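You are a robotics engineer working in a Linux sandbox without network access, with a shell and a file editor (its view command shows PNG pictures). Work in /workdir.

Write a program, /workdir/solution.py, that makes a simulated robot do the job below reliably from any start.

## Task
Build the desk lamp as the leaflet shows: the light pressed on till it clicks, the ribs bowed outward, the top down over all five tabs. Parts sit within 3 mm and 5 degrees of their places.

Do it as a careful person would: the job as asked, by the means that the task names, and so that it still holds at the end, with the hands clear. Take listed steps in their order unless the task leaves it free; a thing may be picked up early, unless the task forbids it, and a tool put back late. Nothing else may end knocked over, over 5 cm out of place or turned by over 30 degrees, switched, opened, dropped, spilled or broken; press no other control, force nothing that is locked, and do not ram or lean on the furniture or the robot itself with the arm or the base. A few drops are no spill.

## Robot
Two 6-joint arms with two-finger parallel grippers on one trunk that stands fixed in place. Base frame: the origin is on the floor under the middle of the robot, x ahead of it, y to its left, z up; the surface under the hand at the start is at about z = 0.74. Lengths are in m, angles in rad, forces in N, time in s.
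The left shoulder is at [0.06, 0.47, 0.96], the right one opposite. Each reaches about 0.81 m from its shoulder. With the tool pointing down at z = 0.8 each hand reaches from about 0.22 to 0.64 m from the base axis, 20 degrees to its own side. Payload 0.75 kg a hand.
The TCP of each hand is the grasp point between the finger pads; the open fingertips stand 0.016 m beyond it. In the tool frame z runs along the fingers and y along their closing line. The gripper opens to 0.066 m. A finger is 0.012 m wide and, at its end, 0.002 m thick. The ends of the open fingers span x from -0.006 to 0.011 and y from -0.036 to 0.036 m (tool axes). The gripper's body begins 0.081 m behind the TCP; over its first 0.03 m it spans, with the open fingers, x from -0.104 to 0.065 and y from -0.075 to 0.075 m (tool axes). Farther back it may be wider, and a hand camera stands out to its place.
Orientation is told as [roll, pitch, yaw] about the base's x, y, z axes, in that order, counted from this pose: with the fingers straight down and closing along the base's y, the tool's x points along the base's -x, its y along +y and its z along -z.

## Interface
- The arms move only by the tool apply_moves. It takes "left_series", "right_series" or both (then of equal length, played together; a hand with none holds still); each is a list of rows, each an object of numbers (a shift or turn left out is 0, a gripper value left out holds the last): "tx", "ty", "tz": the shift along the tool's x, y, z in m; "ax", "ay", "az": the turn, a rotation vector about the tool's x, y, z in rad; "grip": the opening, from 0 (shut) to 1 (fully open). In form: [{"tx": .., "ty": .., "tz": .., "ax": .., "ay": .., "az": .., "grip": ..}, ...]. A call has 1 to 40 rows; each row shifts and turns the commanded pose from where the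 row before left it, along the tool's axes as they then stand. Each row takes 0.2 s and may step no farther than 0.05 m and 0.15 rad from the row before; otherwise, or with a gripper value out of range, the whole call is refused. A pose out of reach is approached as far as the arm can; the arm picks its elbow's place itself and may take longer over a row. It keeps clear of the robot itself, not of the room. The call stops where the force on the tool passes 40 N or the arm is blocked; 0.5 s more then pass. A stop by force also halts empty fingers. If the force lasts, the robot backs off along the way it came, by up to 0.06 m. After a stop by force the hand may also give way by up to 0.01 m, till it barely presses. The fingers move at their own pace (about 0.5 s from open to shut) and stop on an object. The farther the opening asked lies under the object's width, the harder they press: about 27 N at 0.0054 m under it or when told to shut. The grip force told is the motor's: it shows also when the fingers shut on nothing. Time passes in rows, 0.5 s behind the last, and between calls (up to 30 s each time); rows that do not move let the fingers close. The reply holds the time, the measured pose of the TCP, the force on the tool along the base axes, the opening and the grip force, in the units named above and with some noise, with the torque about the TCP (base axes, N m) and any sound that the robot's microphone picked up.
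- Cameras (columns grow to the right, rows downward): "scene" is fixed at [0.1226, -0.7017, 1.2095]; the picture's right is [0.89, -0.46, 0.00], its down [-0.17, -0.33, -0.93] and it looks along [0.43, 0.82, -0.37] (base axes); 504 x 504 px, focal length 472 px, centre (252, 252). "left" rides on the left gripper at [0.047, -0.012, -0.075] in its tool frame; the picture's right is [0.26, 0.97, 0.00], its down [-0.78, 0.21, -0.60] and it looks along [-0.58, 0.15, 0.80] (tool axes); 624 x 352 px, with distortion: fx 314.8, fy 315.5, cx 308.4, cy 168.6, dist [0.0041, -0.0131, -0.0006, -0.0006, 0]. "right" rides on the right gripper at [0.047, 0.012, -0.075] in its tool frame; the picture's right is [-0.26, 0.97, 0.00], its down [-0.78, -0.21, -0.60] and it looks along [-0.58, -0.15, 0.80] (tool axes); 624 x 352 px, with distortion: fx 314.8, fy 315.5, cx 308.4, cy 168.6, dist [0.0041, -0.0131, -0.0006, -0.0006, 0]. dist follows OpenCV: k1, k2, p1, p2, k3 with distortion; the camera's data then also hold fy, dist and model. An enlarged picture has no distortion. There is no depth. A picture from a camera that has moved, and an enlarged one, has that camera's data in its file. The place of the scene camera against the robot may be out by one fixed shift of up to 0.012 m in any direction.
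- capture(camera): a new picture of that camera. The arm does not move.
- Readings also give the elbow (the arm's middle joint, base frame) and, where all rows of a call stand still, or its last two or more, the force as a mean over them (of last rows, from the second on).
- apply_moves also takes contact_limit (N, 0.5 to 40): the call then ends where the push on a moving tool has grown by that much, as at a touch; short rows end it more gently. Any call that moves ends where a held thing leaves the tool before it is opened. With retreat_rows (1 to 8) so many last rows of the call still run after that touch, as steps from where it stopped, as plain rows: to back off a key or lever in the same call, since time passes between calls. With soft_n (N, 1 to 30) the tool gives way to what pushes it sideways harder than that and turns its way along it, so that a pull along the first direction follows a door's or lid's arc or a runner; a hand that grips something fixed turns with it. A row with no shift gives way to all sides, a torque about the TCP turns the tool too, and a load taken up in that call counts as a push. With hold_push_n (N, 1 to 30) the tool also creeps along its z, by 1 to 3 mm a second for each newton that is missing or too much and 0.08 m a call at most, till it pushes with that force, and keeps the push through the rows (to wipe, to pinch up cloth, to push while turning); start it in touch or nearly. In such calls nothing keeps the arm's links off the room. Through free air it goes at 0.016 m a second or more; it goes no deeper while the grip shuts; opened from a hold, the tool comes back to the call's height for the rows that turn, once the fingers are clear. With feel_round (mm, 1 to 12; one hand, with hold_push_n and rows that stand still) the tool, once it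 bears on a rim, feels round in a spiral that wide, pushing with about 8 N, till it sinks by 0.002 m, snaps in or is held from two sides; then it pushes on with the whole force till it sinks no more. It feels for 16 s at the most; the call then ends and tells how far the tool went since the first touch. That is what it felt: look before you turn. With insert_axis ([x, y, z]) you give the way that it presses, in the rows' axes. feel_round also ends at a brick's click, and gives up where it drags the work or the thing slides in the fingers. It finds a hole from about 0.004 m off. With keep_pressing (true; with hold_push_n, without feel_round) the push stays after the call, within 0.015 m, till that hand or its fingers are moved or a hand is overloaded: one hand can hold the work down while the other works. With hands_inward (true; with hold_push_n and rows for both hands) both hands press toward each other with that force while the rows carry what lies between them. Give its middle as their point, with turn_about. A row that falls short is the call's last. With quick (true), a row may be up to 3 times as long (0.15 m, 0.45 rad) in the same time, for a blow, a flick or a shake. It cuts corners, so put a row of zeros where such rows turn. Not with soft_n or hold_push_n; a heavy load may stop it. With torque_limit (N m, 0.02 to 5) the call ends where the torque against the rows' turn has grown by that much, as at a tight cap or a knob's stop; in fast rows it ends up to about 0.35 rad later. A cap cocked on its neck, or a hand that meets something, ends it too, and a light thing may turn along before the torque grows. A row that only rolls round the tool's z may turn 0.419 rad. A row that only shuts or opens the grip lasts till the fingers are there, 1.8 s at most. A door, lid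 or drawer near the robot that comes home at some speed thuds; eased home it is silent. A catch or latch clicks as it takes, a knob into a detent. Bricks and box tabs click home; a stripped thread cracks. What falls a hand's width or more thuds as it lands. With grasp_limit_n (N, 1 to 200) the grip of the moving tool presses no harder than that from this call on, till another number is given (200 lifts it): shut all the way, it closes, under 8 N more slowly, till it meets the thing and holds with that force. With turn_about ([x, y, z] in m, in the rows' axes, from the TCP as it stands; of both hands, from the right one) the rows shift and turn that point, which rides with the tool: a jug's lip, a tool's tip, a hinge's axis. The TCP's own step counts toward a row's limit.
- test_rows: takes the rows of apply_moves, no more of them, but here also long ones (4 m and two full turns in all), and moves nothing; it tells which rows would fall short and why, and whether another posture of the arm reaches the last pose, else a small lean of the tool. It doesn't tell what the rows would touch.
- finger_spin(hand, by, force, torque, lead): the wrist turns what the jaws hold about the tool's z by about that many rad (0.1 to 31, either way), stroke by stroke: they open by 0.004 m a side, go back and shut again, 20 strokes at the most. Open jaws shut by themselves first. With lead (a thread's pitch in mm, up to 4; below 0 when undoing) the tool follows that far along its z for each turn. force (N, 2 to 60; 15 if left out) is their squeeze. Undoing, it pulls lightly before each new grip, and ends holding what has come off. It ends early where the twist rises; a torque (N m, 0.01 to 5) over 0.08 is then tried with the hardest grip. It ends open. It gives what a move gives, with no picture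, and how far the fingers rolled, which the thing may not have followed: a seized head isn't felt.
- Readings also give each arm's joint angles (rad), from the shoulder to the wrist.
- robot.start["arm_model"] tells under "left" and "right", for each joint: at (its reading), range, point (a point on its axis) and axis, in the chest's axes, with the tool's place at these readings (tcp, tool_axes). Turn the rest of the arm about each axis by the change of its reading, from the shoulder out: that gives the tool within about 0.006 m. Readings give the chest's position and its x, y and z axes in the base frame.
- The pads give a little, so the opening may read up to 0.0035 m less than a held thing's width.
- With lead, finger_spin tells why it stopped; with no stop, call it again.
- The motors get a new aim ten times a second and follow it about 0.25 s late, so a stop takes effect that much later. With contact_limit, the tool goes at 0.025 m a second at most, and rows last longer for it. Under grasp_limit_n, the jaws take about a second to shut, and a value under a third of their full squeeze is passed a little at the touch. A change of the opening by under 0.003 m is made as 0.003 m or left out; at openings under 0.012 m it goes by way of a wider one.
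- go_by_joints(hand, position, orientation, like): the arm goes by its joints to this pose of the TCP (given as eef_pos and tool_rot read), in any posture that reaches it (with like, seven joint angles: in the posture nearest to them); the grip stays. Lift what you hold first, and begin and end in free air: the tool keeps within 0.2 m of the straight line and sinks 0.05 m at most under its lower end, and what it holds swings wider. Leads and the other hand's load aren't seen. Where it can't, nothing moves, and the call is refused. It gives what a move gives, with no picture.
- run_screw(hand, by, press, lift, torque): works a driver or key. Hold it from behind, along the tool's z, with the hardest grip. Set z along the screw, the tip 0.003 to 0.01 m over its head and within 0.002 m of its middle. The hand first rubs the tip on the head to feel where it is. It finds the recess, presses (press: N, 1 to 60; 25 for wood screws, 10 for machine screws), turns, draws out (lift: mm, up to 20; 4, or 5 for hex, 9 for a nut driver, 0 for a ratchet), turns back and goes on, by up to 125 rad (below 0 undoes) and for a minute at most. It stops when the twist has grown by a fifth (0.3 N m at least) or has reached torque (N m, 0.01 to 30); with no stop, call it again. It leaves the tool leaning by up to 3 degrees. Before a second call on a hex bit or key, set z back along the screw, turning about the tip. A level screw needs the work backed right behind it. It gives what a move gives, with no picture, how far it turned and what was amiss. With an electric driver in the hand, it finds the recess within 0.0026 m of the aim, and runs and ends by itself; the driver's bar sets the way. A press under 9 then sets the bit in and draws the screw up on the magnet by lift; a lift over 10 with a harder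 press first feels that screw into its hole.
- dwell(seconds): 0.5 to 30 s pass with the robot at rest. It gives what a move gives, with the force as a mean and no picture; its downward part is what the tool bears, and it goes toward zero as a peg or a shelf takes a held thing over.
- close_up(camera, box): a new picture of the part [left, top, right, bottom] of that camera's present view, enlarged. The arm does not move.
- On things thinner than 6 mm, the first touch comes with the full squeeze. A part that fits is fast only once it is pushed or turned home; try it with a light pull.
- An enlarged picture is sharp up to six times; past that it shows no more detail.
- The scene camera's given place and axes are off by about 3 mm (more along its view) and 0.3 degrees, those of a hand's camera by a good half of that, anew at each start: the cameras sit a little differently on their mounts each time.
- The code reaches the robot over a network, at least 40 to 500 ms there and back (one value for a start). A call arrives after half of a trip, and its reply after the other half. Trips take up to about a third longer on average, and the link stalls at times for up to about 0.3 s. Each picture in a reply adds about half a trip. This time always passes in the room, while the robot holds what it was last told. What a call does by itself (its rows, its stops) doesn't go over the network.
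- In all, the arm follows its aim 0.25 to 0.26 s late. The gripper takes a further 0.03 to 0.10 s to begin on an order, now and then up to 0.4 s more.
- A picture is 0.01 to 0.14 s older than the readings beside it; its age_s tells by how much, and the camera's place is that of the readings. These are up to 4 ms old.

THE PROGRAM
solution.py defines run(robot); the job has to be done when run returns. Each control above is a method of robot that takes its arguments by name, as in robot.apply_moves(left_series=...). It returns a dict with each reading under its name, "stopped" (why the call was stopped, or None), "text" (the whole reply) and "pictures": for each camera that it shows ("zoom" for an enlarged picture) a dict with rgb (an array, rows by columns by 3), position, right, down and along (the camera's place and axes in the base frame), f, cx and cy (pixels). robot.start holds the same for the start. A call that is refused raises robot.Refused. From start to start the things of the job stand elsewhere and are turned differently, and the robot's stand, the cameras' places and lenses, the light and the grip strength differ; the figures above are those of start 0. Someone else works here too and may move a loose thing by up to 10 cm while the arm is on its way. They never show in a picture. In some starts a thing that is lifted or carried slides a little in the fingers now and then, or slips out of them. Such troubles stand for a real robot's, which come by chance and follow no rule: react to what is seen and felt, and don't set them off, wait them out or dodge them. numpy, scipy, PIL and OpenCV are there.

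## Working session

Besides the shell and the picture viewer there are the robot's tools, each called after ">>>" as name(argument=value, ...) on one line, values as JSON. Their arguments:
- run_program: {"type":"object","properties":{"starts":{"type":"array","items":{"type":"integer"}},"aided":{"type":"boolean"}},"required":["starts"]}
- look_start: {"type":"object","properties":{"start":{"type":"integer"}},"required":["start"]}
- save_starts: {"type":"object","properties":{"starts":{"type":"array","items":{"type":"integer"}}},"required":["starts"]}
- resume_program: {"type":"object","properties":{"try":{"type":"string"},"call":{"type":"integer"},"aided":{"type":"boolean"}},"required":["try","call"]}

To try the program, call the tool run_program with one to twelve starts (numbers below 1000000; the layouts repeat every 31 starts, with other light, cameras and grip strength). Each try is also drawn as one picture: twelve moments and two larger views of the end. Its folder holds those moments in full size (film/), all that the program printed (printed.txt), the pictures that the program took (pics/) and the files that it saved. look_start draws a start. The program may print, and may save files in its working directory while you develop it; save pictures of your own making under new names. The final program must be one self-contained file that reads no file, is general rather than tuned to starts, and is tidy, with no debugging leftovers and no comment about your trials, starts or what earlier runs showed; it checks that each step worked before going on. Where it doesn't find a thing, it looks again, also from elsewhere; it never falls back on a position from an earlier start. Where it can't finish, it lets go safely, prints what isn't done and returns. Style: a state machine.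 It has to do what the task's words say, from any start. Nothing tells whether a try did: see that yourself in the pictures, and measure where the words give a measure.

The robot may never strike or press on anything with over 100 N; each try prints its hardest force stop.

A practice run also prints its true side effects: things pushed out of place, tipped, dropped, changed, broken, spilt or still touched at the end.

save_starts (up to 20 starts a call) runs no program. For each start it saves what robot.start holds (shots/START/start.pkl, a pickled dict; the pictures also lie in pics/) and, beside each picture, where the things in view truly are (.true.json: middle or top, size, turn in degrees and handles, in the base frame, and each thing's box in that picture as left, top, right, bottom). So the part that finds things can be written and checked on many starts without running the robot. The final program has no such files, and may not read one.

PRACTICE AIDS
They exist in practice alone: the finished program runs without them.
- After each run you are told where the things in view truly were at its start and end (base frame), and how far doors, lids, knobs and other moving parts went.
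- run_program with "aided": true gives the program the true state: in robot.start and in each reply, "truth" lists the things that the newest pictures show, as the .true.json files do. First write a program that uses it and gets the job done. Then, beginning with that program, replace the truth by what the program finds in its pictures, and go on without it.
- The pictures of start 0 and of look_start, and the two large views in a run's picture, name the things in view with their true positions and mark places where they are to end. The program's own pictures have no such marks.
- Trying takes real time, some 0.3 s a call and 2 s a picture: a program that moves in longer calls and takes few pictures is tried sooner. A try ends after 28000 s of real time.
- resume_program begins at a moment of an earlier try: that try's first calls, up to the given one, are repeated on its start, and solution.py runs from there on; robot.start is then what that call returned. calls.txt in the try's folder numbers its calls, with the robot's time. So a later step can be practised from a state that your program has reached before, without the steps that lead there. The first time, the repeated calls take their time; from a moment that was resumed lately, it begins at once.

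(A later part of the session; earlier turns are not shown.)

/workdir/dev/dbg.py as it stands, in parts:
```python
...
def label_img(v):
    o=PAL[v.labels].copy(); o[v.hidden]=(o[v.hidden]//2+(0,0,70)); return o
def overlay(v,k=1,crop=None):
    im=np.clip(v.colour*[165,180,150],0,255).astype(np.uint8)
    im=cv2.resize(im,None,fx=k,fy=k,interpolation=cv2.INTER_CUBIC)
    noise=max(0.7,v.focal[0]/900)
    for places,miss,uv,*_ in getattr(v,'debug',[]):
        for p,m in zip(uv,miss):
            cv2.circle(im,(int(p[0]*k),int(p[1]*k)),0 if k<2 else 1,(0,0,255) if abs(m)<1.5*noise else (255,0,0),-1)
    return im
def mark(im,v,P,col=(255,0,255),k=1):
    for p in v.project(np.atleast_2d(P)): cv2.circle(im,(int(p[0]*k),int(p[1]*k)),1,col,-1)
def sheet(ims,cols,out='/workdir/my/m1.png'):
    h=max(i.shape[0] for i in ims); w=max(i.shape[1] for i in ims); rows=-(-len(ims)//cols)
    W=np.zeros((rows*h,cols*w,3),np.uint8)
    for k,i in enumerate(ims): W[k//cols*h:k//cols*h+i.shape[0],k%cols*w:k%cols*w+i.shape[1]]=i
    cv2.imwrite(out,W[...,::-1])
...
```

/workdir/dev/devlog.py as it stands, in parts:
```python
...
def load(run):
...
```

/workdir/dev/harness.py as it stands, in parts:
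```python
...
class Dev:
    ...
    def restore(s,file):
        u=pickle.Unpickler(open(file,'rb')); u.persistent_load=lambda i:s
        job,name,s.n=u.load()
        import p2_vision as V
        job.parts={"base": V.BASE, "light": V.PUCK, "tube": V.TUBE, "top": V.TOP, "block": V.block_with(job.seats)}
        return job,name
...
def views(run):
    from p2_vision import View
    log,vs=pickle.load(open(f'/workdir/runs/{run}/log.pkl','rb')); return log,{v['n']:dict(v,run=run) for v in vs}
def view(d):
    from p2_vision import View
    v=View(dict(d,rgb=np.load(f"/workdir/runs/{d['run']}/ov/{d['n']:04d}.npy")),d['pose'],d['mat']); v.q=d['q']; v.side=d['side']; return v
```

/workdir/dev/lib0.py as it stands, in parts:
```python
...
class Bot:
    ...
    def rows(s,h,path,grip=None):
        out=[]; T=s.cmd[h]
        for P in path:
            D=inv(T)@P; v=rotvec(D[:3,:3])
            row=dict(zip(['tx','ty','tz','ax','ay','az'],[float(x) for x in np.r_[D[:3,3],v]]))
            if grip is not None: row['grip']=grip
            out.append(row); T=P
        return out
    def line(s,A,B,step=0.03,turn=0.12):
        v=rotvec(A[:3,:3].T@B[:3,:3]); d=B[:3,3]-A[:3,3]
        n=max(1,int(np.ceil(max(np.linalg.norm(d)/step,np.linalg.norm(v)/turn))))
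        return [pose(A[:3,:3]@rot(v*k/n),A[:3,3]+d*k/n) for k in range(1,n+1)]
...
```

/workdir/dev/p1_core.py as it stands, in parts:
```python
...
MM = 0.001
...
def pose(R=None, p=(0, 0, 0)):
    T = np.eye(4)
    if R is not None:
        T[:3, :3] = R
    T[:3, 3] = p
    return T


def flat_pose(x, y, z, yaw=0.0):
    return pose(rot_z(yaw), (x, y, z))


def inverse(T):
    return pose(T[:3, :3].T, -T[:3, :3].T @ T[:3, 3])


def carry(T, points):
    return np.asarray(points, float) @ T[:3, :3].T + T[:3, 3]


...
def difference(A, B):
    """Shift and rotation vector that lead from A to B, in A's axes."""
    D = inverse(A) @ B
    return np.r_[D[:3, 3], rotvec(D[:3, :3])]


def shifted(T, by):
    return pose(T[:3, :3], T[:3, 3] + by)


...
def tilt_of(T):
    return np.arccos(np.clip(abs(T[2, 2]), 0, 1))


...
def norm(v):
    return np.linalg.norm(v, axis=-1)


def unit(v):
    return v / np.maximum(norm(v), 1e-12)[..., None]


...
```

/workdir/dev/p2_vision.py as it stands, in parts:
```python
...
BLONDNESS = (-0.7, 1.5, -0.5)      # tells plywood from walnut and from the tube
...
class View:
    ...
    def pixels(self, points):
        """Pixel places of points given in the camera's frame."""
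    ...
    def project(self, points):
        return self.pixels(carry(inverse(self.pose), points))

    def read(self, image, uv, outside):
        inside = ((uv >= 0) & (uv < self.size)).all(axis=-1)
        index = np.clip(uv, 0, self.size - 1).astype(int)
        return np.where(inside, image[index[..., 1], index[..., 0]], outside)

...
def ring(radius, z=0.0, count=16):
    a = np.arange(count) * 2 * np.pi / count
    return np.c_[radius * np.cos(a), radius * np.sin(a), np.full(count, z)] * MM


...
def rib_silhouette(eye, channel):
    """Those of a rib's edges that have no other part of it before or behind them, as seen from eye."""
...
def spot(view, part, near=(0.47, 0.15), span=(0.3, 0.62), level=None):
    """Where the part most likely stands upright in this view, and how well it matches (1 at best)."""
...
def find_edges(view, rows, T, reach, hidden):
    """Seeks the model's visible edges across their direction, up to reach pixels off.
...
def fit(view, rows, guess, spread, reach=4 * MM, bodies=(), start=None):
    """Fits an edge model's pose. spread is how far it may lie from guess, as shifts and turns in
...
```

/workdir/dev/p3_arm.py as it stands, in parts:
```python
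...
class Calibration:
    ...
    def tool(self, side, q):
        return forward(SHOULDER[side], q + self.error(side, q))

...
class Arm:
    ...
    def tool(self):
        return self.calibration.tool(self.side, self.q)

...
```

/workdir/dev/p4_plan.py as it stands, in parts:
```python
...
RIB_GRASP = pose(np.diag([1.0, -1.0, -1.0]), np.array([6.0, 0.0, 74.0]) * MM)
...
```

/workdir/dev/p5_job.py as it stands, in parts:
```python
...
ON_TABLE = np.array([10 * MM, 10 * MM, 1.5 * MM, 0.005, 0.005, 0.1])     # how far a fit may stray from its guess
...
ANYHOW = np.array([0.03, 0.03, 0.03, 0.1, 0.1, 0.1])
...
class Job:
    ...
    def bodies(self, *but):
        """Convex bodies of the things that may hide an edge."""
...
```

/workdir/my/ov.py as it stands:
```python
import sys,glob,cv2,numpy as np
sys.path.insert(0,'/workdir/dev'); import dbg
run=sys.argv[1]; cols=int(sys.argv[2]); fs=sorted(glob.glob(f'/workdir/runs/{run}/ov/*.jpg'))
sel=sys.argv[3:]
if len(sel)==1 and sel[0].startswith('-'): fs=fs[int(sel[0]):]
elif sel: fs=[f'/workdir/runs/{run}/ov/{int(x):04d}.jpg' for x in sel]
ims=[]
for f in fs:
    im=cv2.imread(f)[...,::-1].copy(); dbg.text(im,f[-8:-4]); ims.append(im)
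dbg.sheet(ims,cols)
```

View /workdir/my/m1.png

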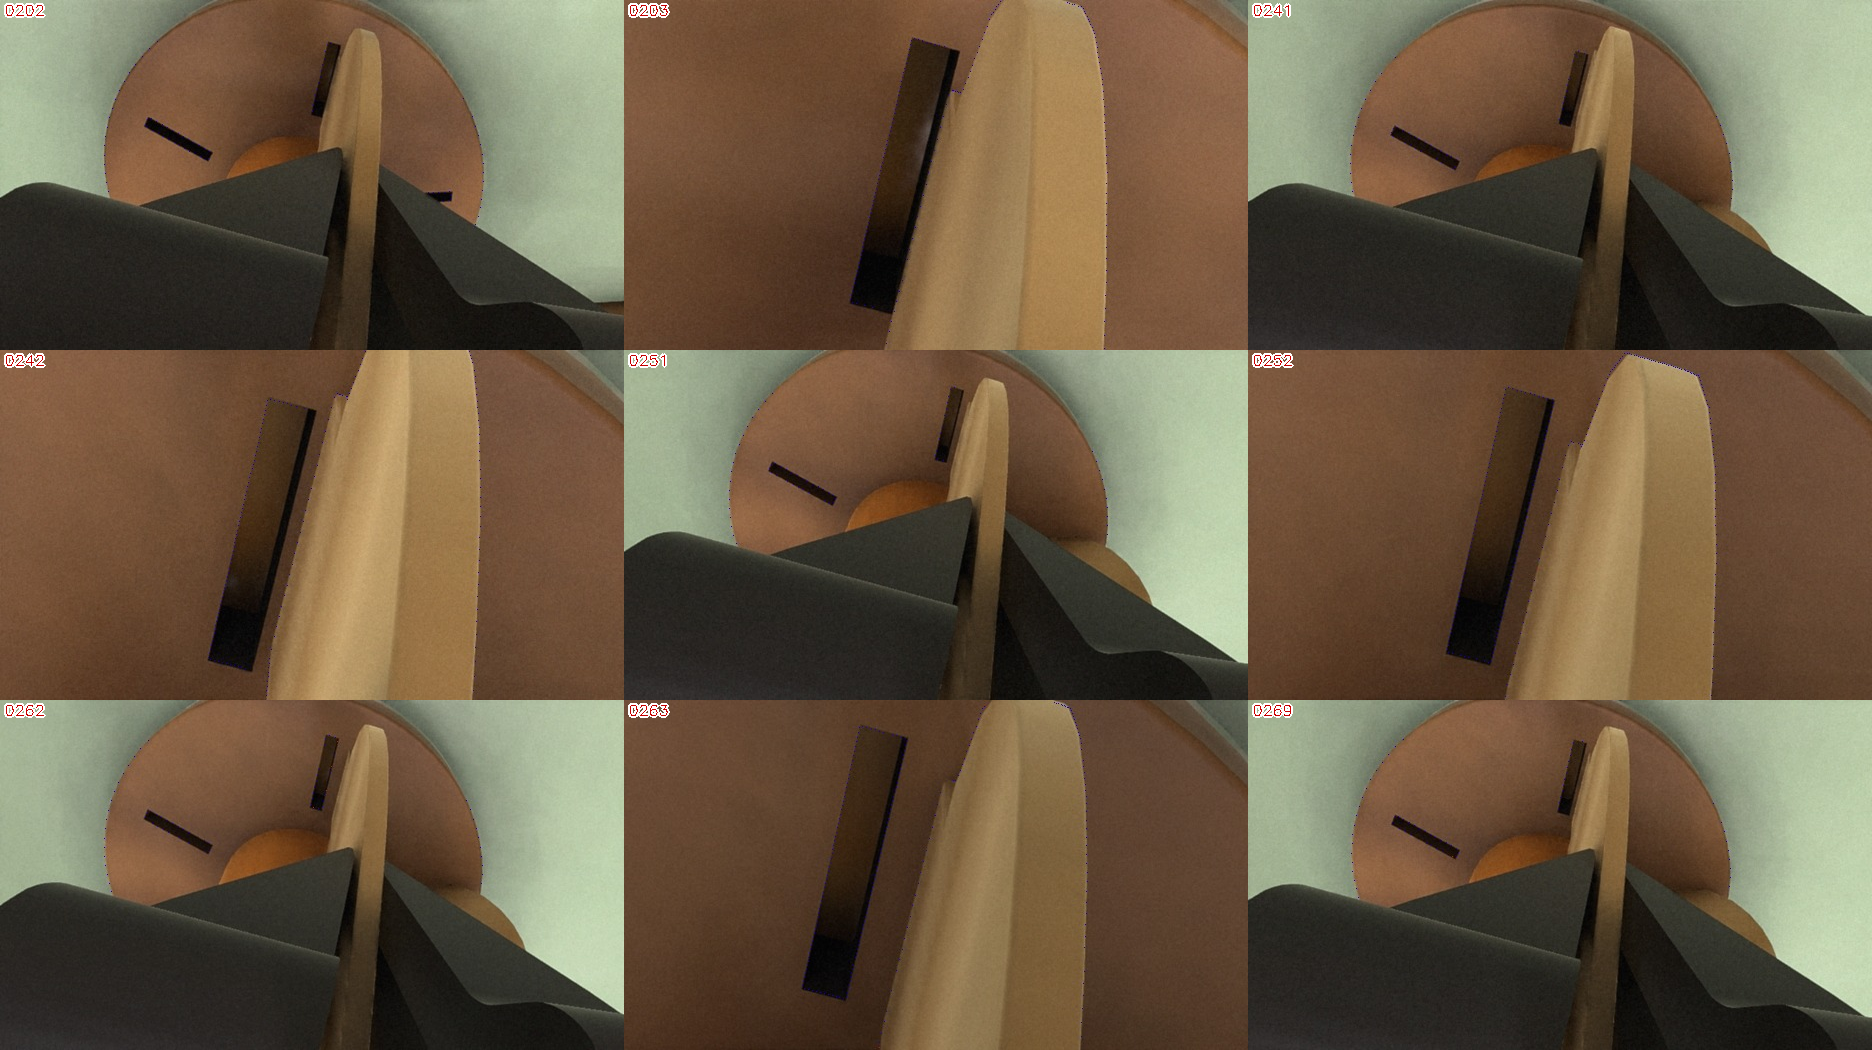

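```bash
cd /workdir/dev; cat > t10.py <<'E'
from p5_job import *
import harness,dbg
ims=[]
log,vs=harness.views('033_start12')
job=harness.Dev.restore(type('X',(),{})(), f'/workdir/runs/028_start12/ck_0200_insert_rib.pkl')[0]
v=harness.view(vs[202]); im=dbg.overlay(v,2); im=(255*(im/255.)**0.6).astype(np.uint8)
T=job.calibration.tool('left',v.q)@job.held
im2=im.copy(); dbg.mark(im2,v,carry(T,RIB_CORNERS),k=2)
dbg.sheet([im[:,300:1000],im2[:,300:1000]],2)
E
python3 t10.py
```

```text
(no output)
```

View /workdir/my/m1.png

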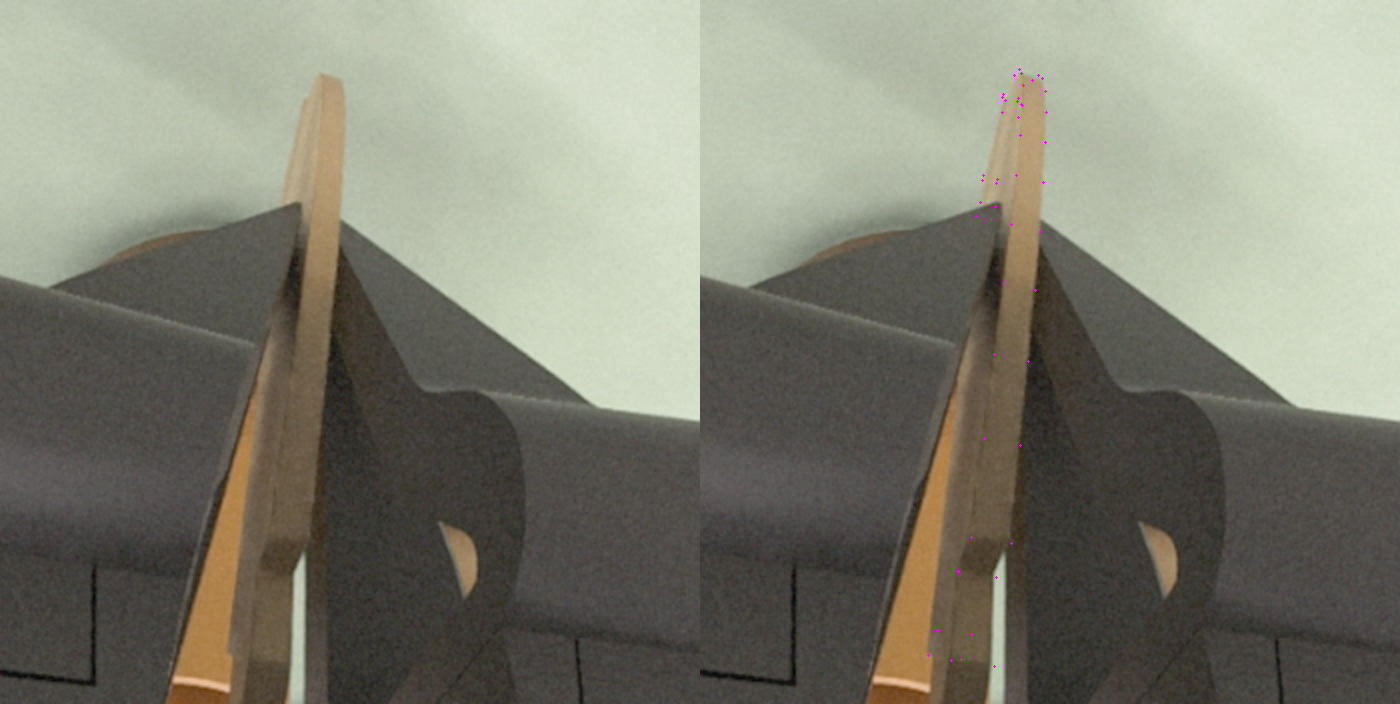

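```bash
cd /workdir/dev; cat > t11.py <<'E'
from p5_job import *
import harness,dbg,glob,re,sys
import p2_vision
np.set_printoptions(suppress=True,linewidth=200,precision=1)
for run in sys.argv[1:]:
    log,vs=harness.views(run); notes=open(f'/workdir/runs/{run}/notes.txt').read().split('\n')
    cks=sorted(glob.glob(f'/workdir/runs/{run}/ck_*_set_rib.pkl'))
    print(run)
    for ck in cks:
        job,_=harness.Dev.restore(type('X',(),{})(),ck); n0=int(ck.split('ck_')[1][:4])
        n=min(k for k in vs if k>n0 and vs[k]['f']>1500)
        seat=[l for l in notes if re.match(r'\d+\|',l) and int(l.split('|')[0])>n and 'lowered' in l][0]
        tool=job.calibration.tool('left',vs[n]['q']); guess=tool@job.load.held; T=guess; out=[]
        for k,reach in ((n-1,3*MM),(n,1.2*MM)):
            v=harness.view(vs[k]); rows=rib_silhouette(carry(inverse(T),v.pose[:3,3]),BLONDNESS)
            T,share,count=fit(v,rows[rows[:,2]<0.1],guess,np.array([3*MM,3*MM,1*MM,0.01,0.02,0.01]),reach,start=T)
        T0=T
        for sp in ([30,30,100,0.03,0.2,0.03],[10,10,50,0.01,0.05,0.01]):
            T,share,count=fit(v,rows[rows[:,2]<0.1],guess,np.array(sp)*[MM,MM,MM,1,1,1],0.5*MM,start=T0)
            out+=[difference(pose(np.eye(3))@RIB_GRASP,inverse(T)@tool)*1000,count,'%.2f'%np.median(abs(v.debug[-1][1]))]
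        print(n,'%.1f'%(difference(RIB_GRASP,inverse(T0)@tool)[2]*1000),*out,re.findall(r'\[(.*?)\]',seat)[0].split()[2])
E
python3 t11.py 038_start3 038_start4 038_start1
```

```text
038_start3
203 -3.2 [-1.2 -0.9 -8.2 -1.9 12.3 -4.8] 101 0.36 [-1.3 -0.8 -7.2 -1.5 11.1 -3.7] 101 0.39 -1.33
242 -1.5 [  0.4  -0.4  -5.9  -0.5 -32.1  -3.2] 90 0.22 [  0.4  -0.4  -5.9  -0.6 -31.6  -2.8] 89 0.21 2.4
252 -1.8 [  1.2  -1.4 -14.9  -4.9  -9.   -7.7] 131 0.37 [  0.6  -0.8 -10.1  -2.1 -15.9  -6.1] 136 0.38 7.7
263 -2.2 [  0.6  -0.9 -15.4  -4.2  -7.6  -6.1] 96 0.28 [  0.4  -0.7 -13.9  -3.4  -9.4  -5.4] 96 0.27 3.0
295 -4.1 [ -1.4   0.   -6.1   3.1 121.9  -5.8] 84 0.16 [ -1.4   0.   -5.9   3.  121.3  -5.6] 85 0.16 2.9
306 -4.1 [ -1.3  -0.2  -7.    1.3 122.7  -5.3] 88 0.25 [ -1.3  -0.1  -6.7   1.4 121.5  -5.4] 88 0.23 2.4
317 -4.1 [ -1.4  -0.3  -8.1   1.4 124.8  -5.9] 89 0.22 [ -1.4  -0.2  -7.2   1.7 122.9  -5.8] 89 0.22 2.5
328 -4.2 [ -1.3  -0.2  -7.1   1.5 122.1  -6. ] 90 0.19 [ -1.3  -0.2  -6.9   1.5 121.7  -5.8] 90 0.19 2.1
339 -4.2 [ -1.3  -0.2  -7.2   1.4 117.   -5.9] 90 0.19 [ -1.3  -0.2  -7.6   1.2 117.7  -5.8] 87 0.19 1.7
373 1.2 [ -1.1  -0.1  -0.7   1.5 -19.6  -2.4] 87 0.21 [ -1.1  -0.2  -0.9   1.1 -19.5  -1.9] 87 0.22 2.7
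383 1.1 [ -0.7  -0.4  -2.1  -0.4 -49.3  -4. ] 86 0.18 [ -0.8  -0.3  -1.7  -0.2 -49.6  -3.3] 85 0.20 1.48
409 1.2 [ -1.2  -0.3  -1.8   0.7 -30.4  -3.6] 85 0.25 [ -1.3  -0.2  -1.6   0.7 -30.2  -2.8] 84 0.23 2.0
420 0.8 [ -0.3  -1.3 -10.6  -3.8  -8.3  -8.5] 132 0.26 [-0.5 -1.1 -9.3 -3.  -9.6 -7.9] 130 0.30 2.0
431 0.2 [ -0.5  -1.4 -11.   -4.4   6.4  -9.1] 139 0.34 [ -0.6  -1.2 -10.   -3.8   5.1  -8.2] 136 0.32 0.93
457 -0.6 [ 0.1 -1.1 -8.2 -3.2 17.5 -7.6] 117 0.30 [ 0.  -1.  -7.5 -2.8 16.5 -6.9] 116 0.28 -1.6
038_start4
355 -2.6 [-0.  -0.9 -9.2 -3.2 11.9 -8. ] 122 0.36 [ 0.1 -0.9 -8.1 -3.9  5.6 -5.5] 118 0.30 -2.1
381 -1.3 [ 0.6 -0.7 -6.1 -2.5 11.6 -7.2] 137 0.36 [ 0.3 -0.4 -4.3 -1.6  9.7 -5.6] 132 0.40 -1.9
407 1.4 [-1.5 -0.7 -3.9 -2.3 17.2 -6.6] 131 0.42 [-1.6 -0.6 -3.1 -2.1 15.8 -5.4] 129 0.48 -1.07
433 -3.5 [ -2.3  -0.9 -10.5  -3.4  16.5  -8.8] 137 0.30 [-2.4 -0.9 -9.7 -3.1 15.6 -7.6] 138 0.27 -2.2
460 0.3 [ 0.4 -0.7 -4.7 -2.2 15.9 -8.5] 131 0.42 [ 0.3 -0.5 -3.6 -1.8 14.4 -6.8] 136 0.43 -1.8
038_start1
272 0.3 [ 1.  -0.5 -7.6 -4.1 18.6 -7.7] 134 0.28 [ 1.  -0.5 -7.2 -4.  18.2 -6.8] 136 0.29 10.7
299 -2.2 [ 0.2 -0.2 -8.2 -2.6  5.9 -6.3] 112 0.30 [ 0.1 -0.1 -7.5 -2.3  4.8 -5.5] 113 0.26 -0.47
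326 2.3 [-4.5  0.  -0.1 -1.7 11.4 -5.9] 93 0.23 [-4.6  0.1  1.1 -1.2  9.2 -4.5] 91 0.24 -2.5
352 4.6 [-4.5  0.4  5.1 -0.1  6.1 -4. ] 84 0.12 [-4.5  0.4  5.6  0.1  5.  -3.6] 84 0.15 -2.2
377 1.5 [ 0.1 -0.3 -4.5 -3.5 19.9 -7.5] 115 0.28 [-0.1 -0.2 -3.6 -3.  18.7 -6.3] 113 0.27 -1.36
```

```bash
cd /workdir/runs; for s in 1 2 3 4; do echo $s; grep -B1 -E " held " 038_start$s/notes.txt | grep held | cut -c1-90 | awk 'NR<=3'; grep -A3 "== set_top" 038_start$s/notes.txt | grep held; done; grep -E "^(9[0-9]|10[0-2]|14[0-9]|15[0-1]|24[5-9]|25[0-3])\|" 038_start4/notes.txt | cut -c1-120; grep spotted 038_start4/notes.txt
```

```text
1
156|271   held 0.882 75 [0.1 -0.0 0.0 -3.2 -0.3 -0.0]
180|311   held 0.966 112 [-0.1 0.0 -0.0 0.7 -0.7 10.5]
272|484   held 0.855 147 [-0.4 0.4 -0.2 -0.7 10.6 -5.2]
401|723   held 0.873 69 [-0.1 0.0 -0.1 -2.4 -2.1 0.4]
2
91|152   held 0.851 74 [-0.1 0.0 0.1 -4.6 3.2 -0.0]
97|162   held 0.814 70 [-0.3 0.5 0.3 39.3 28.6 0.1]
103|173   held 0.874 76 [0.4 -0.7 0.0 -52.2 -34.8 0.1]
339|589   held 0.884 84 [0.0 -0.1 -0.1 4.1 -0.3 1.2]
3
107|180   held 0.906 77 [0.0 0.0 0.0 -2.8 -5.3 -0.0]
150|253   held 0.919 114 [-0.1 -0.0 -0.1 -2.4 -6.5 0.7]
203|354   held 0.730 154 [-0.2 -0.3 -0.4 -1.5 9.2 -6.7]
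519|936   held 0.932 69 [-0.0 0.1 -0.1 -0.4 2.9 -2.6]
4
203|330   held 0.802 69 [-0.0 0.1 0.3 -2.1 1.4 -0.0]
208|338   held 0.779 67 [-0.0 0.0 -0.1 2.1 1.5 -0.1]
214|348   held 0.849 73 [0.0 -0.1 0.0 -6.1 -2.0 -0.0]
485|803   held 0.906 87 [0.1 -0.1 -0.0 2.0 3.6 -0.2]
93|147   sight left 0.982 0.957 220 d [0.22 -0.19 -0.56] tilt 0.052 rise 0.336
93|147 == decide real 228
93|147 == take_part real 228
98|153   measure light 1.000 0.708 68 d [0.6 -1.8 0.4] tilt 0.059
100|158    settle left [0.3 -2.0 0.0] [0.18 0.14 0.00] trim [0.0 -1.1 1.9 0.0 0.0 0.0]
101|160    settle left [0.0 -1.7 0.2] [0.16 0.08 0.12] trim [0.00 -0.11 -0.52 0.00 0.00 0.00]
102|160   measure light 1.000 0.323 31 d [-0.9 -1.4 -1.6] tilt 0.089
102|160 !! TROUBLE take_part the light is not where it was
102|160 == recover real 246
140|222   sight left 0.982 0.930 213 d [0.01 0.13 -0.32] tilt 0.028 rise 0.201
140|222 == decide real 334
140|222 == take_part real 334
145|228   measure light 1.000 0.760 73 d [-1.18 -0.65 0.39] tilt 0.043
147|234    settle left [0.10 -0.97 0.71] [0.21 -0.03 -0.03] trim [0.00 -0.48 -1.38 0.00 0.00 0.00]
148|234   measure light 1.000 0.354 34 d [-0.64 -0.47 -0.79] tilt 0.060
149|236   at grasp [0.75 -0.82 0.39] [0.14 0.05 0.08]
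150|238   gripped light 47.5 32.8
151|238   measure light 1.000 0.287 27 d [-0.6 -3.1 -1.3] tilt 0.027
151|238 !! TROUBLE take_part the light is not where it was
151|238 == recover real 358
248|402 == decide real 629
248|402 == take_part real 629
253|407   measure tube 0.250 0.285 41 d [0.3 -7.4 -0.6] tilt 0.129
253|407 !! TROUBLE take_part the tube is not where it was
253|407 == recover real 639
14|14   spotted base 1.000 [601.0 133.0 765.0]
38|48   spotted block 0.514 [397.7 -30.4 760.0]
38|48   spotted light 1.000 [452.9 151.0 740.0]
38|48   spotted tube 0.453 [338.5 236.1 740.0]
38|48   spotted top 1.000 [591.0 354.0 746.0]
121|181   spotted base 0.893 [442.5 290.7 765.0]
121|181   spotted block 0.500 [397.1 -27.1 760.0]
121|181   spotted light 1.000 [306.7 124.1 740.0]
121|181   spotted tube 0.312 [349.7 221.8 740.0]
121|181   spotted top 1.000 [590.7 358.3 746.0]
170|259   spotted base 0.946 [442.7 290.1 765.0]
170|259   spotted block 0.707 [396.3 -27.3 760.0]
170|259   spotted light 1.000 [307.4 124.4 740.0]
170|259   spotted tube 0.547 [342.7 241.7 740.0]
170|259   spotted top 0.982 [590.3 358.3 746.0]
269|422   spotted base 0.750 [440.0 286.0 765.0]
269|422   spotted block 0.508 [397.2 -27.0 760.0]
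269|422   spotted tube 0.500 [340.3 241.7 740.0]
269|422   spotted top 1.000 [590.3 359.7 746.0]
```

```bash
cd /workdir; python3 my/ov.py 038_start4 3 98 102 151 253 496 203; cp my/m1.png my/m2.png; python3 my/ov.py 038_start1 3 197 258 312 401 411 283
```

```text
(no output)
```

View /workdir/my/m2.png

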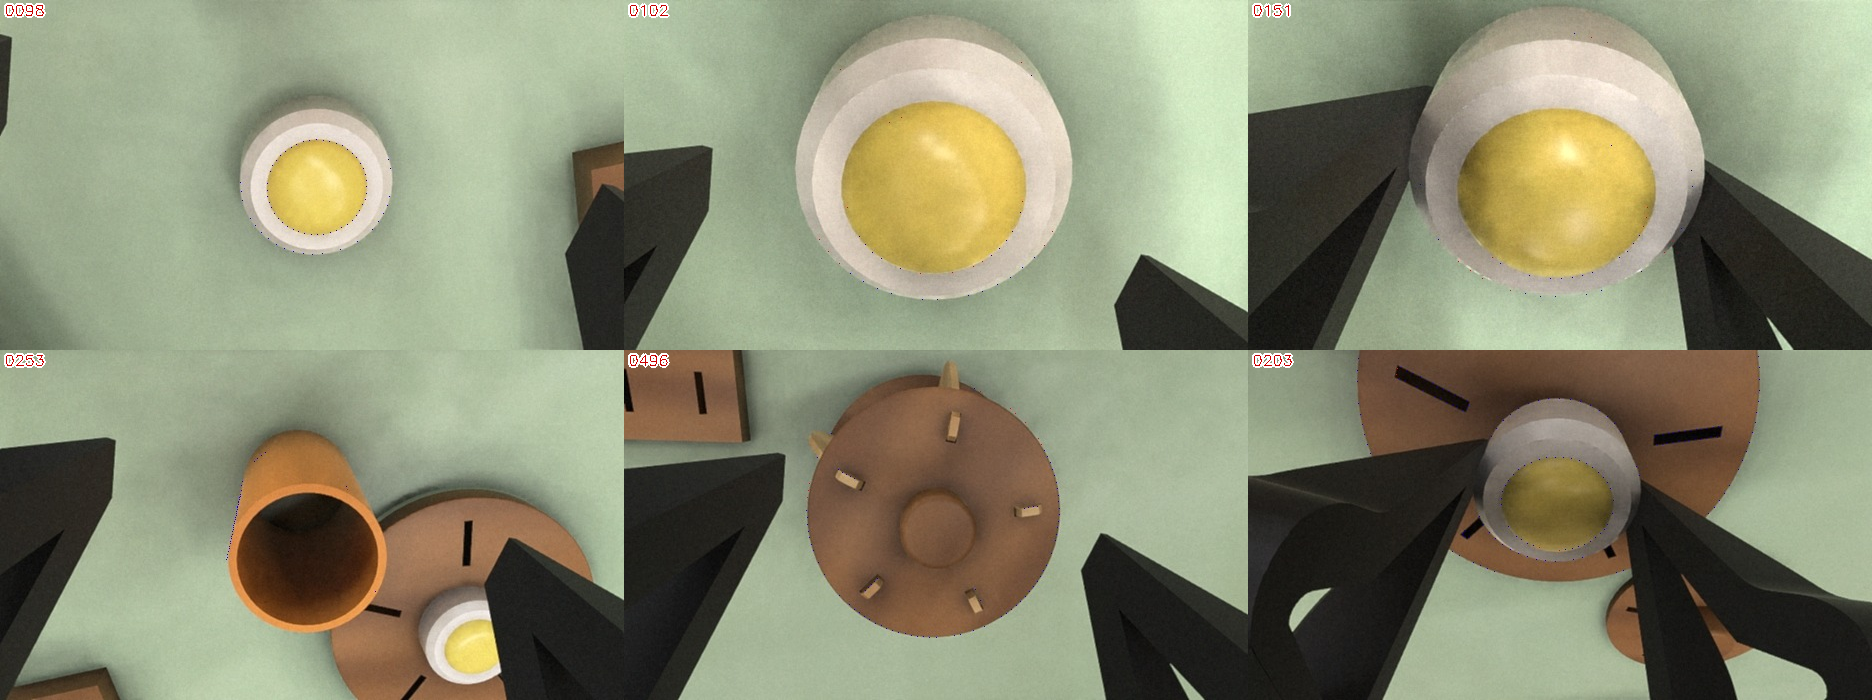

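View /workdir/my/m1.png

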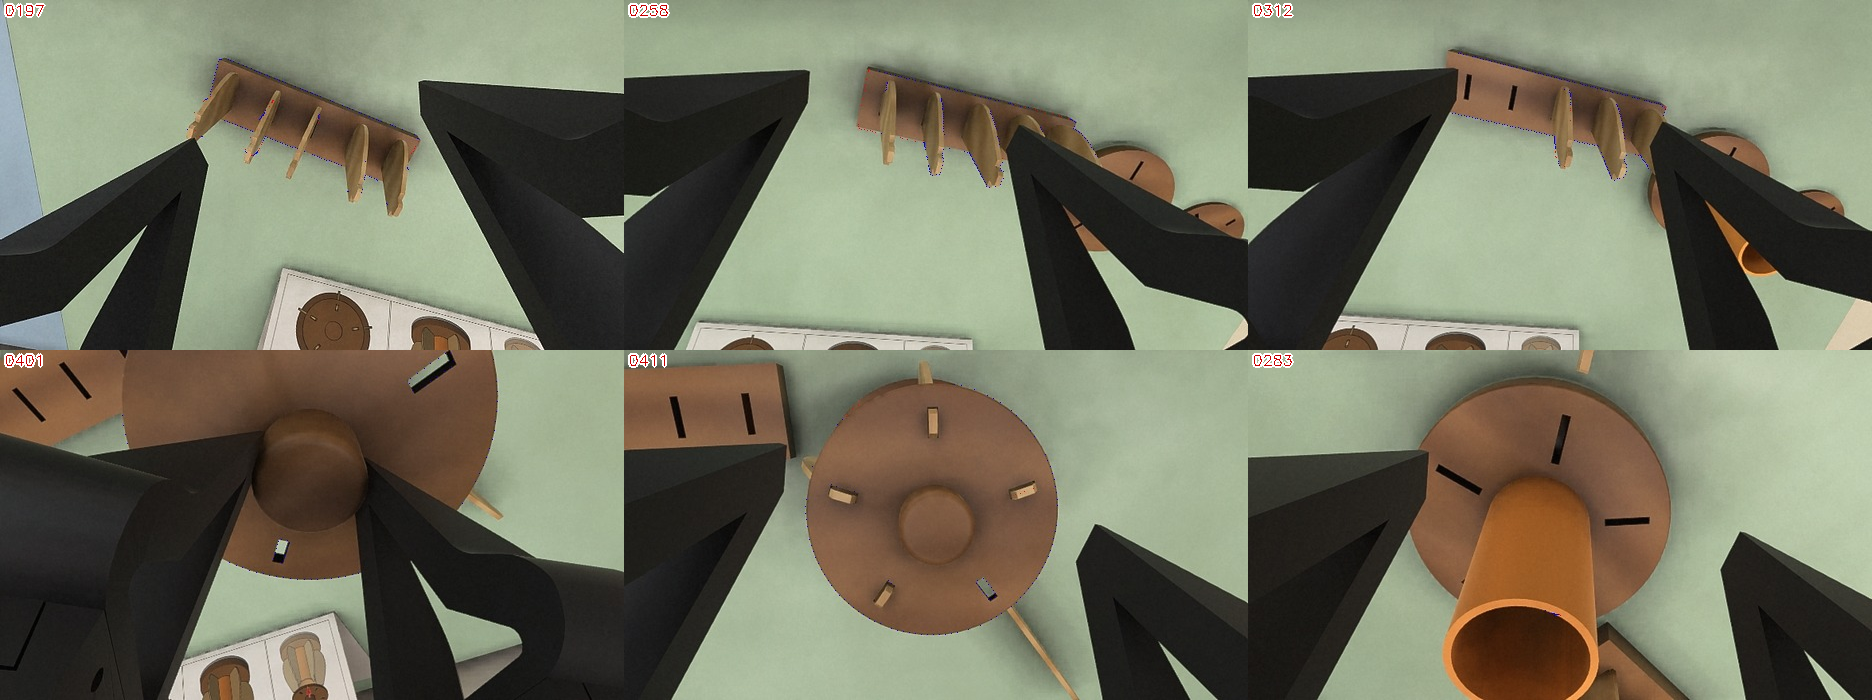

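```bash
cd /workdir/dev; grep -E "^(21[0-6])\|" ../runs/038_start2/notes.txt | cut -c1-120; cat > t10.py <<'E'
from p5_job import *
import harness,dbg
np.set_printoptions(suppress=True,linewidth=200,precision=1)
ims=[]
log,vs=harness.views('038_start4')
v=harness.view(vs[151]); print([t for t in vs[151]['truth'] if 'puck' in t['name']])
T,m=spot(v,PUCK,(0.307,0.124),(0.02,0.02)); print(T[:3,3]/MM,m)
for dx,dy in ((0,0),(2,0),(0,2),(-2,0),(0,-2)):
    T2,sh,c=fit(v,PUCK.edges,shifted(T,np.array([dx,dy,0])*MM),ON_TABLE,5*MM); print(T2[:3,3]/MM,sh,c)
ims.append(dbg.overlay(v)); ims.append(dbg.label_img(v))
v=harness.view(vs[253]); ims.append(dbg.label_img(v))
v=harness.view(vs[496]); ims.append(dbg.label_img(v))
ims+=[cv2.imread(f'/workdir/runs/038_start2/ov/{n:04d}.jpg')[...,::-1] for n in (212,213)]
dbg.sheet(ims,3)
E
python3 t10.py
```

```text
212|362   base here 0.868 66 [0.7 0.1 -0.2 -1.7 -0.0 4.2]
213|362   held 0.775 131 [-6.6 -0.7 -0.1 25.8 14.2 17.2]
213|362   held 0.833 105 [-6.2 -0.6 0.2 20.1 6.3 3.4]
213|362   slot 0.989 89 [0.1 -0.2 0.0 -0.0 0.0 -5.4]
215|367    settle left [-0.13 0.13 0.53] [-0.09 0.26 -0.01] trim [0.0 -2.4 -5.2 0.0 0.0 0.0]
216|370   tap 0 [0.7 -0.3 -4.9] [-0.02 -0.26 -0.05] [-0.90 0.70 -0.60]
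[{'name': 'puck light', 'centre': [0.304, 0.12, 0.754], 'size': [0.049, 0.049, 0.027], 'yaw': -159.0, 'tilt': 0, 'foot_top_z': [0.74, 0.768]}]
[304.4 123.7 740. ] 0.8958333333333333
[304.5 125.8 743.4] 0.7222222222222222 65
[304.5 125.8 743.4] 0.7666666666666667 69
[304.5 125.7 743.3] 0.7555555555555555 68
[304.5 125.8 743.4] 0.7555555555555555 68
[304.5 125.8 743.4] 0.7333333333333333 66
```

View /workdir/my/m1.png

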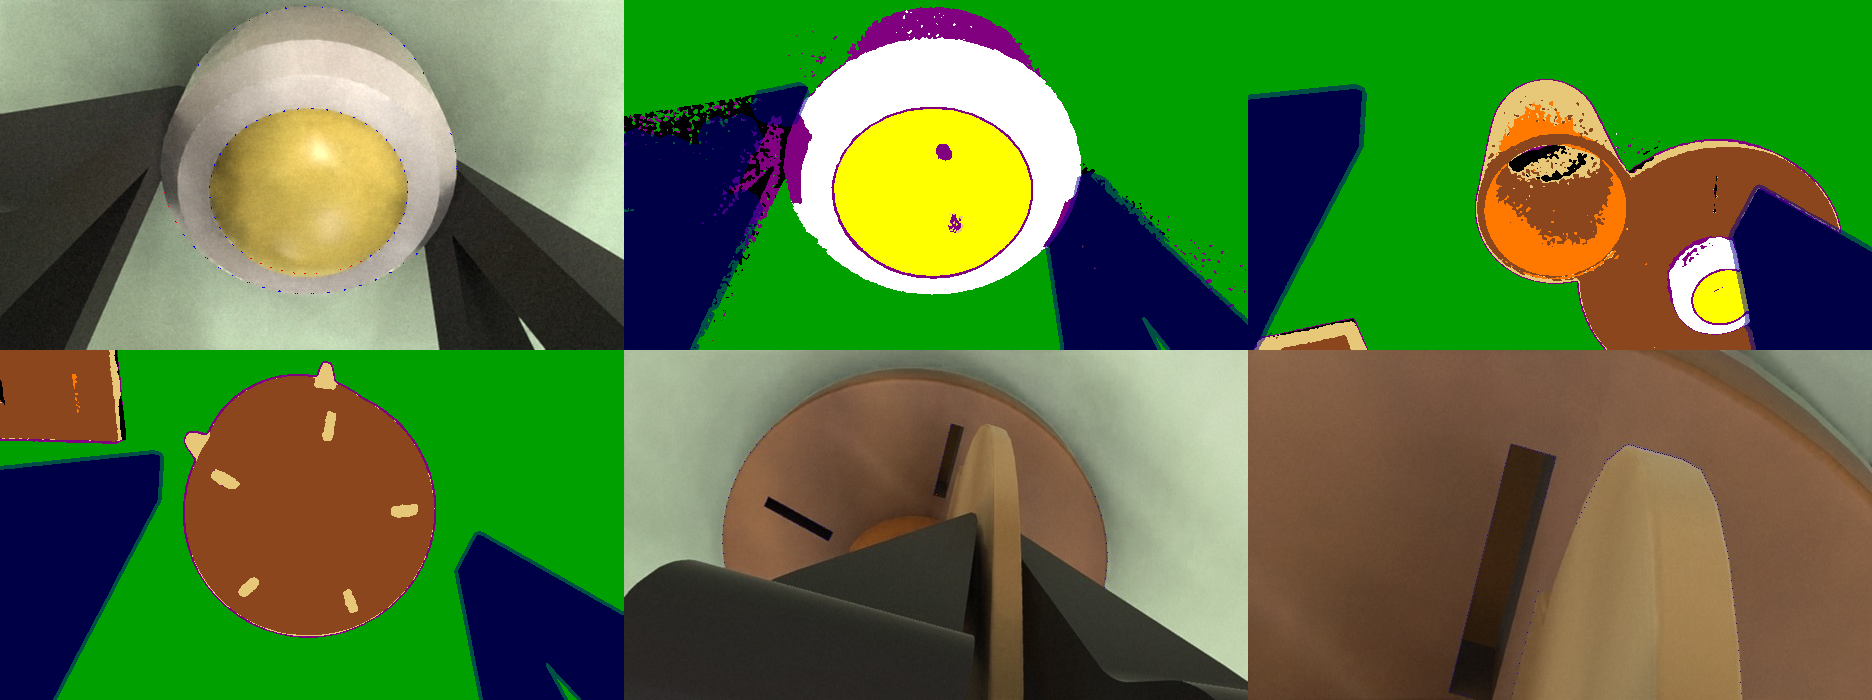

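```bash
cd /workdir/dev; cat > t12.py <<'E'
from p5_job import *
import harness,dbg,glob,sys,pickle
np.set_printoptions(suppress=True,linewidth=220,precision=2)
def uv(v,P):
    s=cv2.GaussianBlur(v.colour,(0,0),0.7); c=np.array([v.read(s[...,k],v.project(P),np.nan) for k in range(3)]).T
    ok=~v.read(v.hidden,v.project(P),True); c=c[ok]
    if len(c)<3: return np.full(3,np.nan)
    return np.median(np.c_[np.log(c[:,0]/c[:,1]),np.log(c[:,2]/c[:,1]),c.max(1)],axis=0)
for run in sorted(glob.glob('/workdir/runs/038*'))+sorted(glob.glob('/workdir/runs/026*'))+sorted(glob.glob('/workdir/runs/012*')):
    run=run.split('/')[-1]
    try: log,vs=harness.views(run)
    except Exception as e: continue
    for n,d in vs.items():
        if d['side']!='left' or d['f']<350 or not d['truth']: continue
        t=[t for t in d['truth'] if t['name']=='shade tube']
        if not t or t[0]['centre'][2]>0.8: continue
        v=harness.view(d); T=flat_pose(*t[0]['centre'][:2],TABLE)
        c=v.project(carry(T,TUBE.middle))
        if norm(c-v.size/2)>60: continue
        T,sh,cnt=fit(v,TUBE.edges,T,ON_TABLE,8*MM)
        if sh<0.6: continue
        e=unit((v.pose[:3,3]-T[:3,3])*(1,1,0)); side=np.cross(UP,e)
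        wall=lambda z:np.array([T[:3,3]+0.028*(e*np.cos(a)+side*np.sin(a))+z*UP for a in np.linspace(-.6,.6,7)])
        inner=np.array([T[:3,3]-0.025*(e*np.cos(a)+side*np.sin(a))+0.09*UP for a in np.linspace(-.6,.6,7)])
        print(run,n,'mat',d['mat'].round(),'rim',uv(v,carry(T,ring(26.5,111,24))),'hi',uv(v,wall(0.085)),'lo',uv(v,wall(0.02)),'in',uv(v,inner)); break
    for n,d in vs.items():
        t=[t for t in (d['truth'] or []) if t['name']=='lamp base']
        if d['side']=='left' and d['f']>400 and t:
            v=harness.view(d); print('      base',uv(v,carry(flat_pose(*t[0]['centre'][:2],BASE.level),ring(30,0,24)))); break
E
python3 t12.py; cat > t10.py <<'E'
from p5_job import *
import harness,dbg
np.set_printoptions(suppress=True,linewidth=200,precision=1)
log,vs=harness.views('038_start4')
job=harness.Dev.restore(type('X',(),{})(), f'/workdir/runs/038_start4/ck_0151_recover.pkl')[0]
for n in (102,148,151):
  v=harness.view(vs[n]); G=job.at['light']; print(G[:3,3]/MM)
  for b in ((),job.bodies('light')):
    T2,sh,c=fit(v,PUCK.edges,G,ON_TABLE,5*MM,b); print(n,T2[:3,3]/MM,sh,c)
  T2,sh,c=fit(v,PUCK.edges,G,ANYHOW,5*MM); print(n,T2[:3,3]/MM,sh,c,tilt_of(T2)/DEG)
E
python3 t10.py
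```

```text
038_start1 171 mat [148. 161. 134.] rim [ 0.54 -0.51  1.36] hi [ 0.47 -0.48  1.07] lo [ 0.39 -0.37  0.78] in [ 0.72 -0.72  0.44]
      base [ 0.44 -0.15  0.8 ]
038_start2 124 mat [175. 195. 162.] rim [ 0.52 -0.6   1.38] hi [ 0.55 -0.63  1.07] lo [ 0.5  -0.52  0.94] in [ 0.77 -0.89  0.45]
      base [ 0.43 -0.16  0.83]
038_start3 124 mat [161. 174. 136.] rim [ 0.54 -0.62  1.42] hi [ 0.58 -0.72  1.1 ] lo [ 0.53 -0.67  0.93] in [ 0.76 -1.02  0.46]
      base [ 0.43 -0.15  0.93]
038_start4 253 mat [151. 172. 140.] rim [ 0.52 -0.47  1.39] hi [ 0.49 -0.5   1.07] lo [ 0.43 -0.37  0.8 ] in [ 0.71 -0.7   0.45]
      base [ 0.44 -0.18  0.76]
      base [ 0.43 -0.14  0.96]
026_start12 110 mat [139. 155. 127.] rim [ 0.56 -0.6   1.41] hi [ 0.56 -0.63  1.14] lo [ 0.49 -0.53  0.99] in [ 0.8  -0.94  0.43]
      base [ 0.41 -0.16  0.94]
      base [ 0.43 -0.17  0.8 ]
026_start5 104 mat [173. 190. 154.] rim [ 0.52 -0.53  1.28] hi [ 0.49 -0.48  1.05] lo [ 0.41 -0.36  0.83] in [ 0.71 -0.79  0.41]
      base [ 0.44 -0.21  0.82]
      base [ 0.42 -0.15  0.95]
      base [ 0.46 -0.24  0.87]
      base [ 0.41 -0.14  0.83]
      base [ 0.43 -0.2   0.82]
[304.9 123.  739.6]
102 [305.5 123.8 741.5] 0.7291666666666666 70
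102 [305.5 123.8 741.5] 0.7291666666666666 70
102 [305.6 124.1 742.4] 0.8958333333333334 86 0.3341782559433556
[304.9 123.  739.6]
148 [305.1 121.3 736.7] 0.2604166666666667 25
148 [305.1 121.3 736.7] 0.2604166666666667 25
148 [304.9 125.2 742.4] 0.78125 75 0.2611789864832089
[304.9 123.  739.6]
151 [304.3 119.9 738.3] 0.2872340425531915 27
151 [304.3 119.9 738.3] 0.2872340425531915 27
151 [304.1 122.7 741.6] 0.4065934065934066 37 5.000567925120572
```

```bash
cd /workdir/dev; cat > t10.py <<'E'
from p5_job import *
import harness,dbg
np.set_printoptions(suppress=True,linewidth=200,precision=1)
log,vs=harness.views('038_start4')
job=harness.Dev.restore(type('X',(),{})(), f'/workdir/runs/038_start4/ck_0151_recover.pkl')[0]
v=harness.view(vs[148]); G=job.at['light']; T=inverse(v.pose)@G
scale=v.focal[0]/norm(carry(T,PUCK.edges[:,:3].mean(0))); print(scale,v.focal)
f,nr,pl,s=find_edges(v,PUCK.edges,T,5*MM*scale,v.hidden)
uv=v.pixels(carry(T,f[:,:3])); print(len(f),s,((pl-uv)*nr).sum(1))
im=dbg.overlay(v,2)
for a,b in zip(uv,pl): cv2.line(im,tuple((2*a).astype(int)),tuple((2*b).astype(int)),(255,0,0),1)
dbg.sheet([im],1)
E
python3 t10.py
```

```text
5231.17336811592 [656.6 656.6]
94 96 [  2.6   3.2   3.8   4.8   5.3   5.9   6.9   7.7   8.1   8.6   8.5   8.6   8.5   8.3   7.8   7.5   6.9   6.3   5.6   5.2   4.1   3.4   2.9   1.9   1.2   0.8  -0.2  -0.2  -0.5  -1.3  -1.2  -1.6  -1.9
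  -1.8  -1.9  -2.   -1.9  -1.8  -1.3  -1.4  -1.   -0.6  -0.1   0.5   1.    1.5   5.6  -1.3  -4.9  -7.7  -9.6 -12.5 -13.4 -13.1 -13.8 -13.1   7.9 -10.4  -8.3  -6.4  -3.2   0.5   6.8   3.2   4.6   5.3
   6.3   5.9   5.4   4.8   3.5   2.3   2.2   1.3  -7.3   0.2   0.    0.   -0.6  -0.9  -1.1  -1.   -1.   -1.3  -1.3  -0.5  -0.7  -0.6  -0.8   0.4   1.    1.2   1.8   2.5]
```

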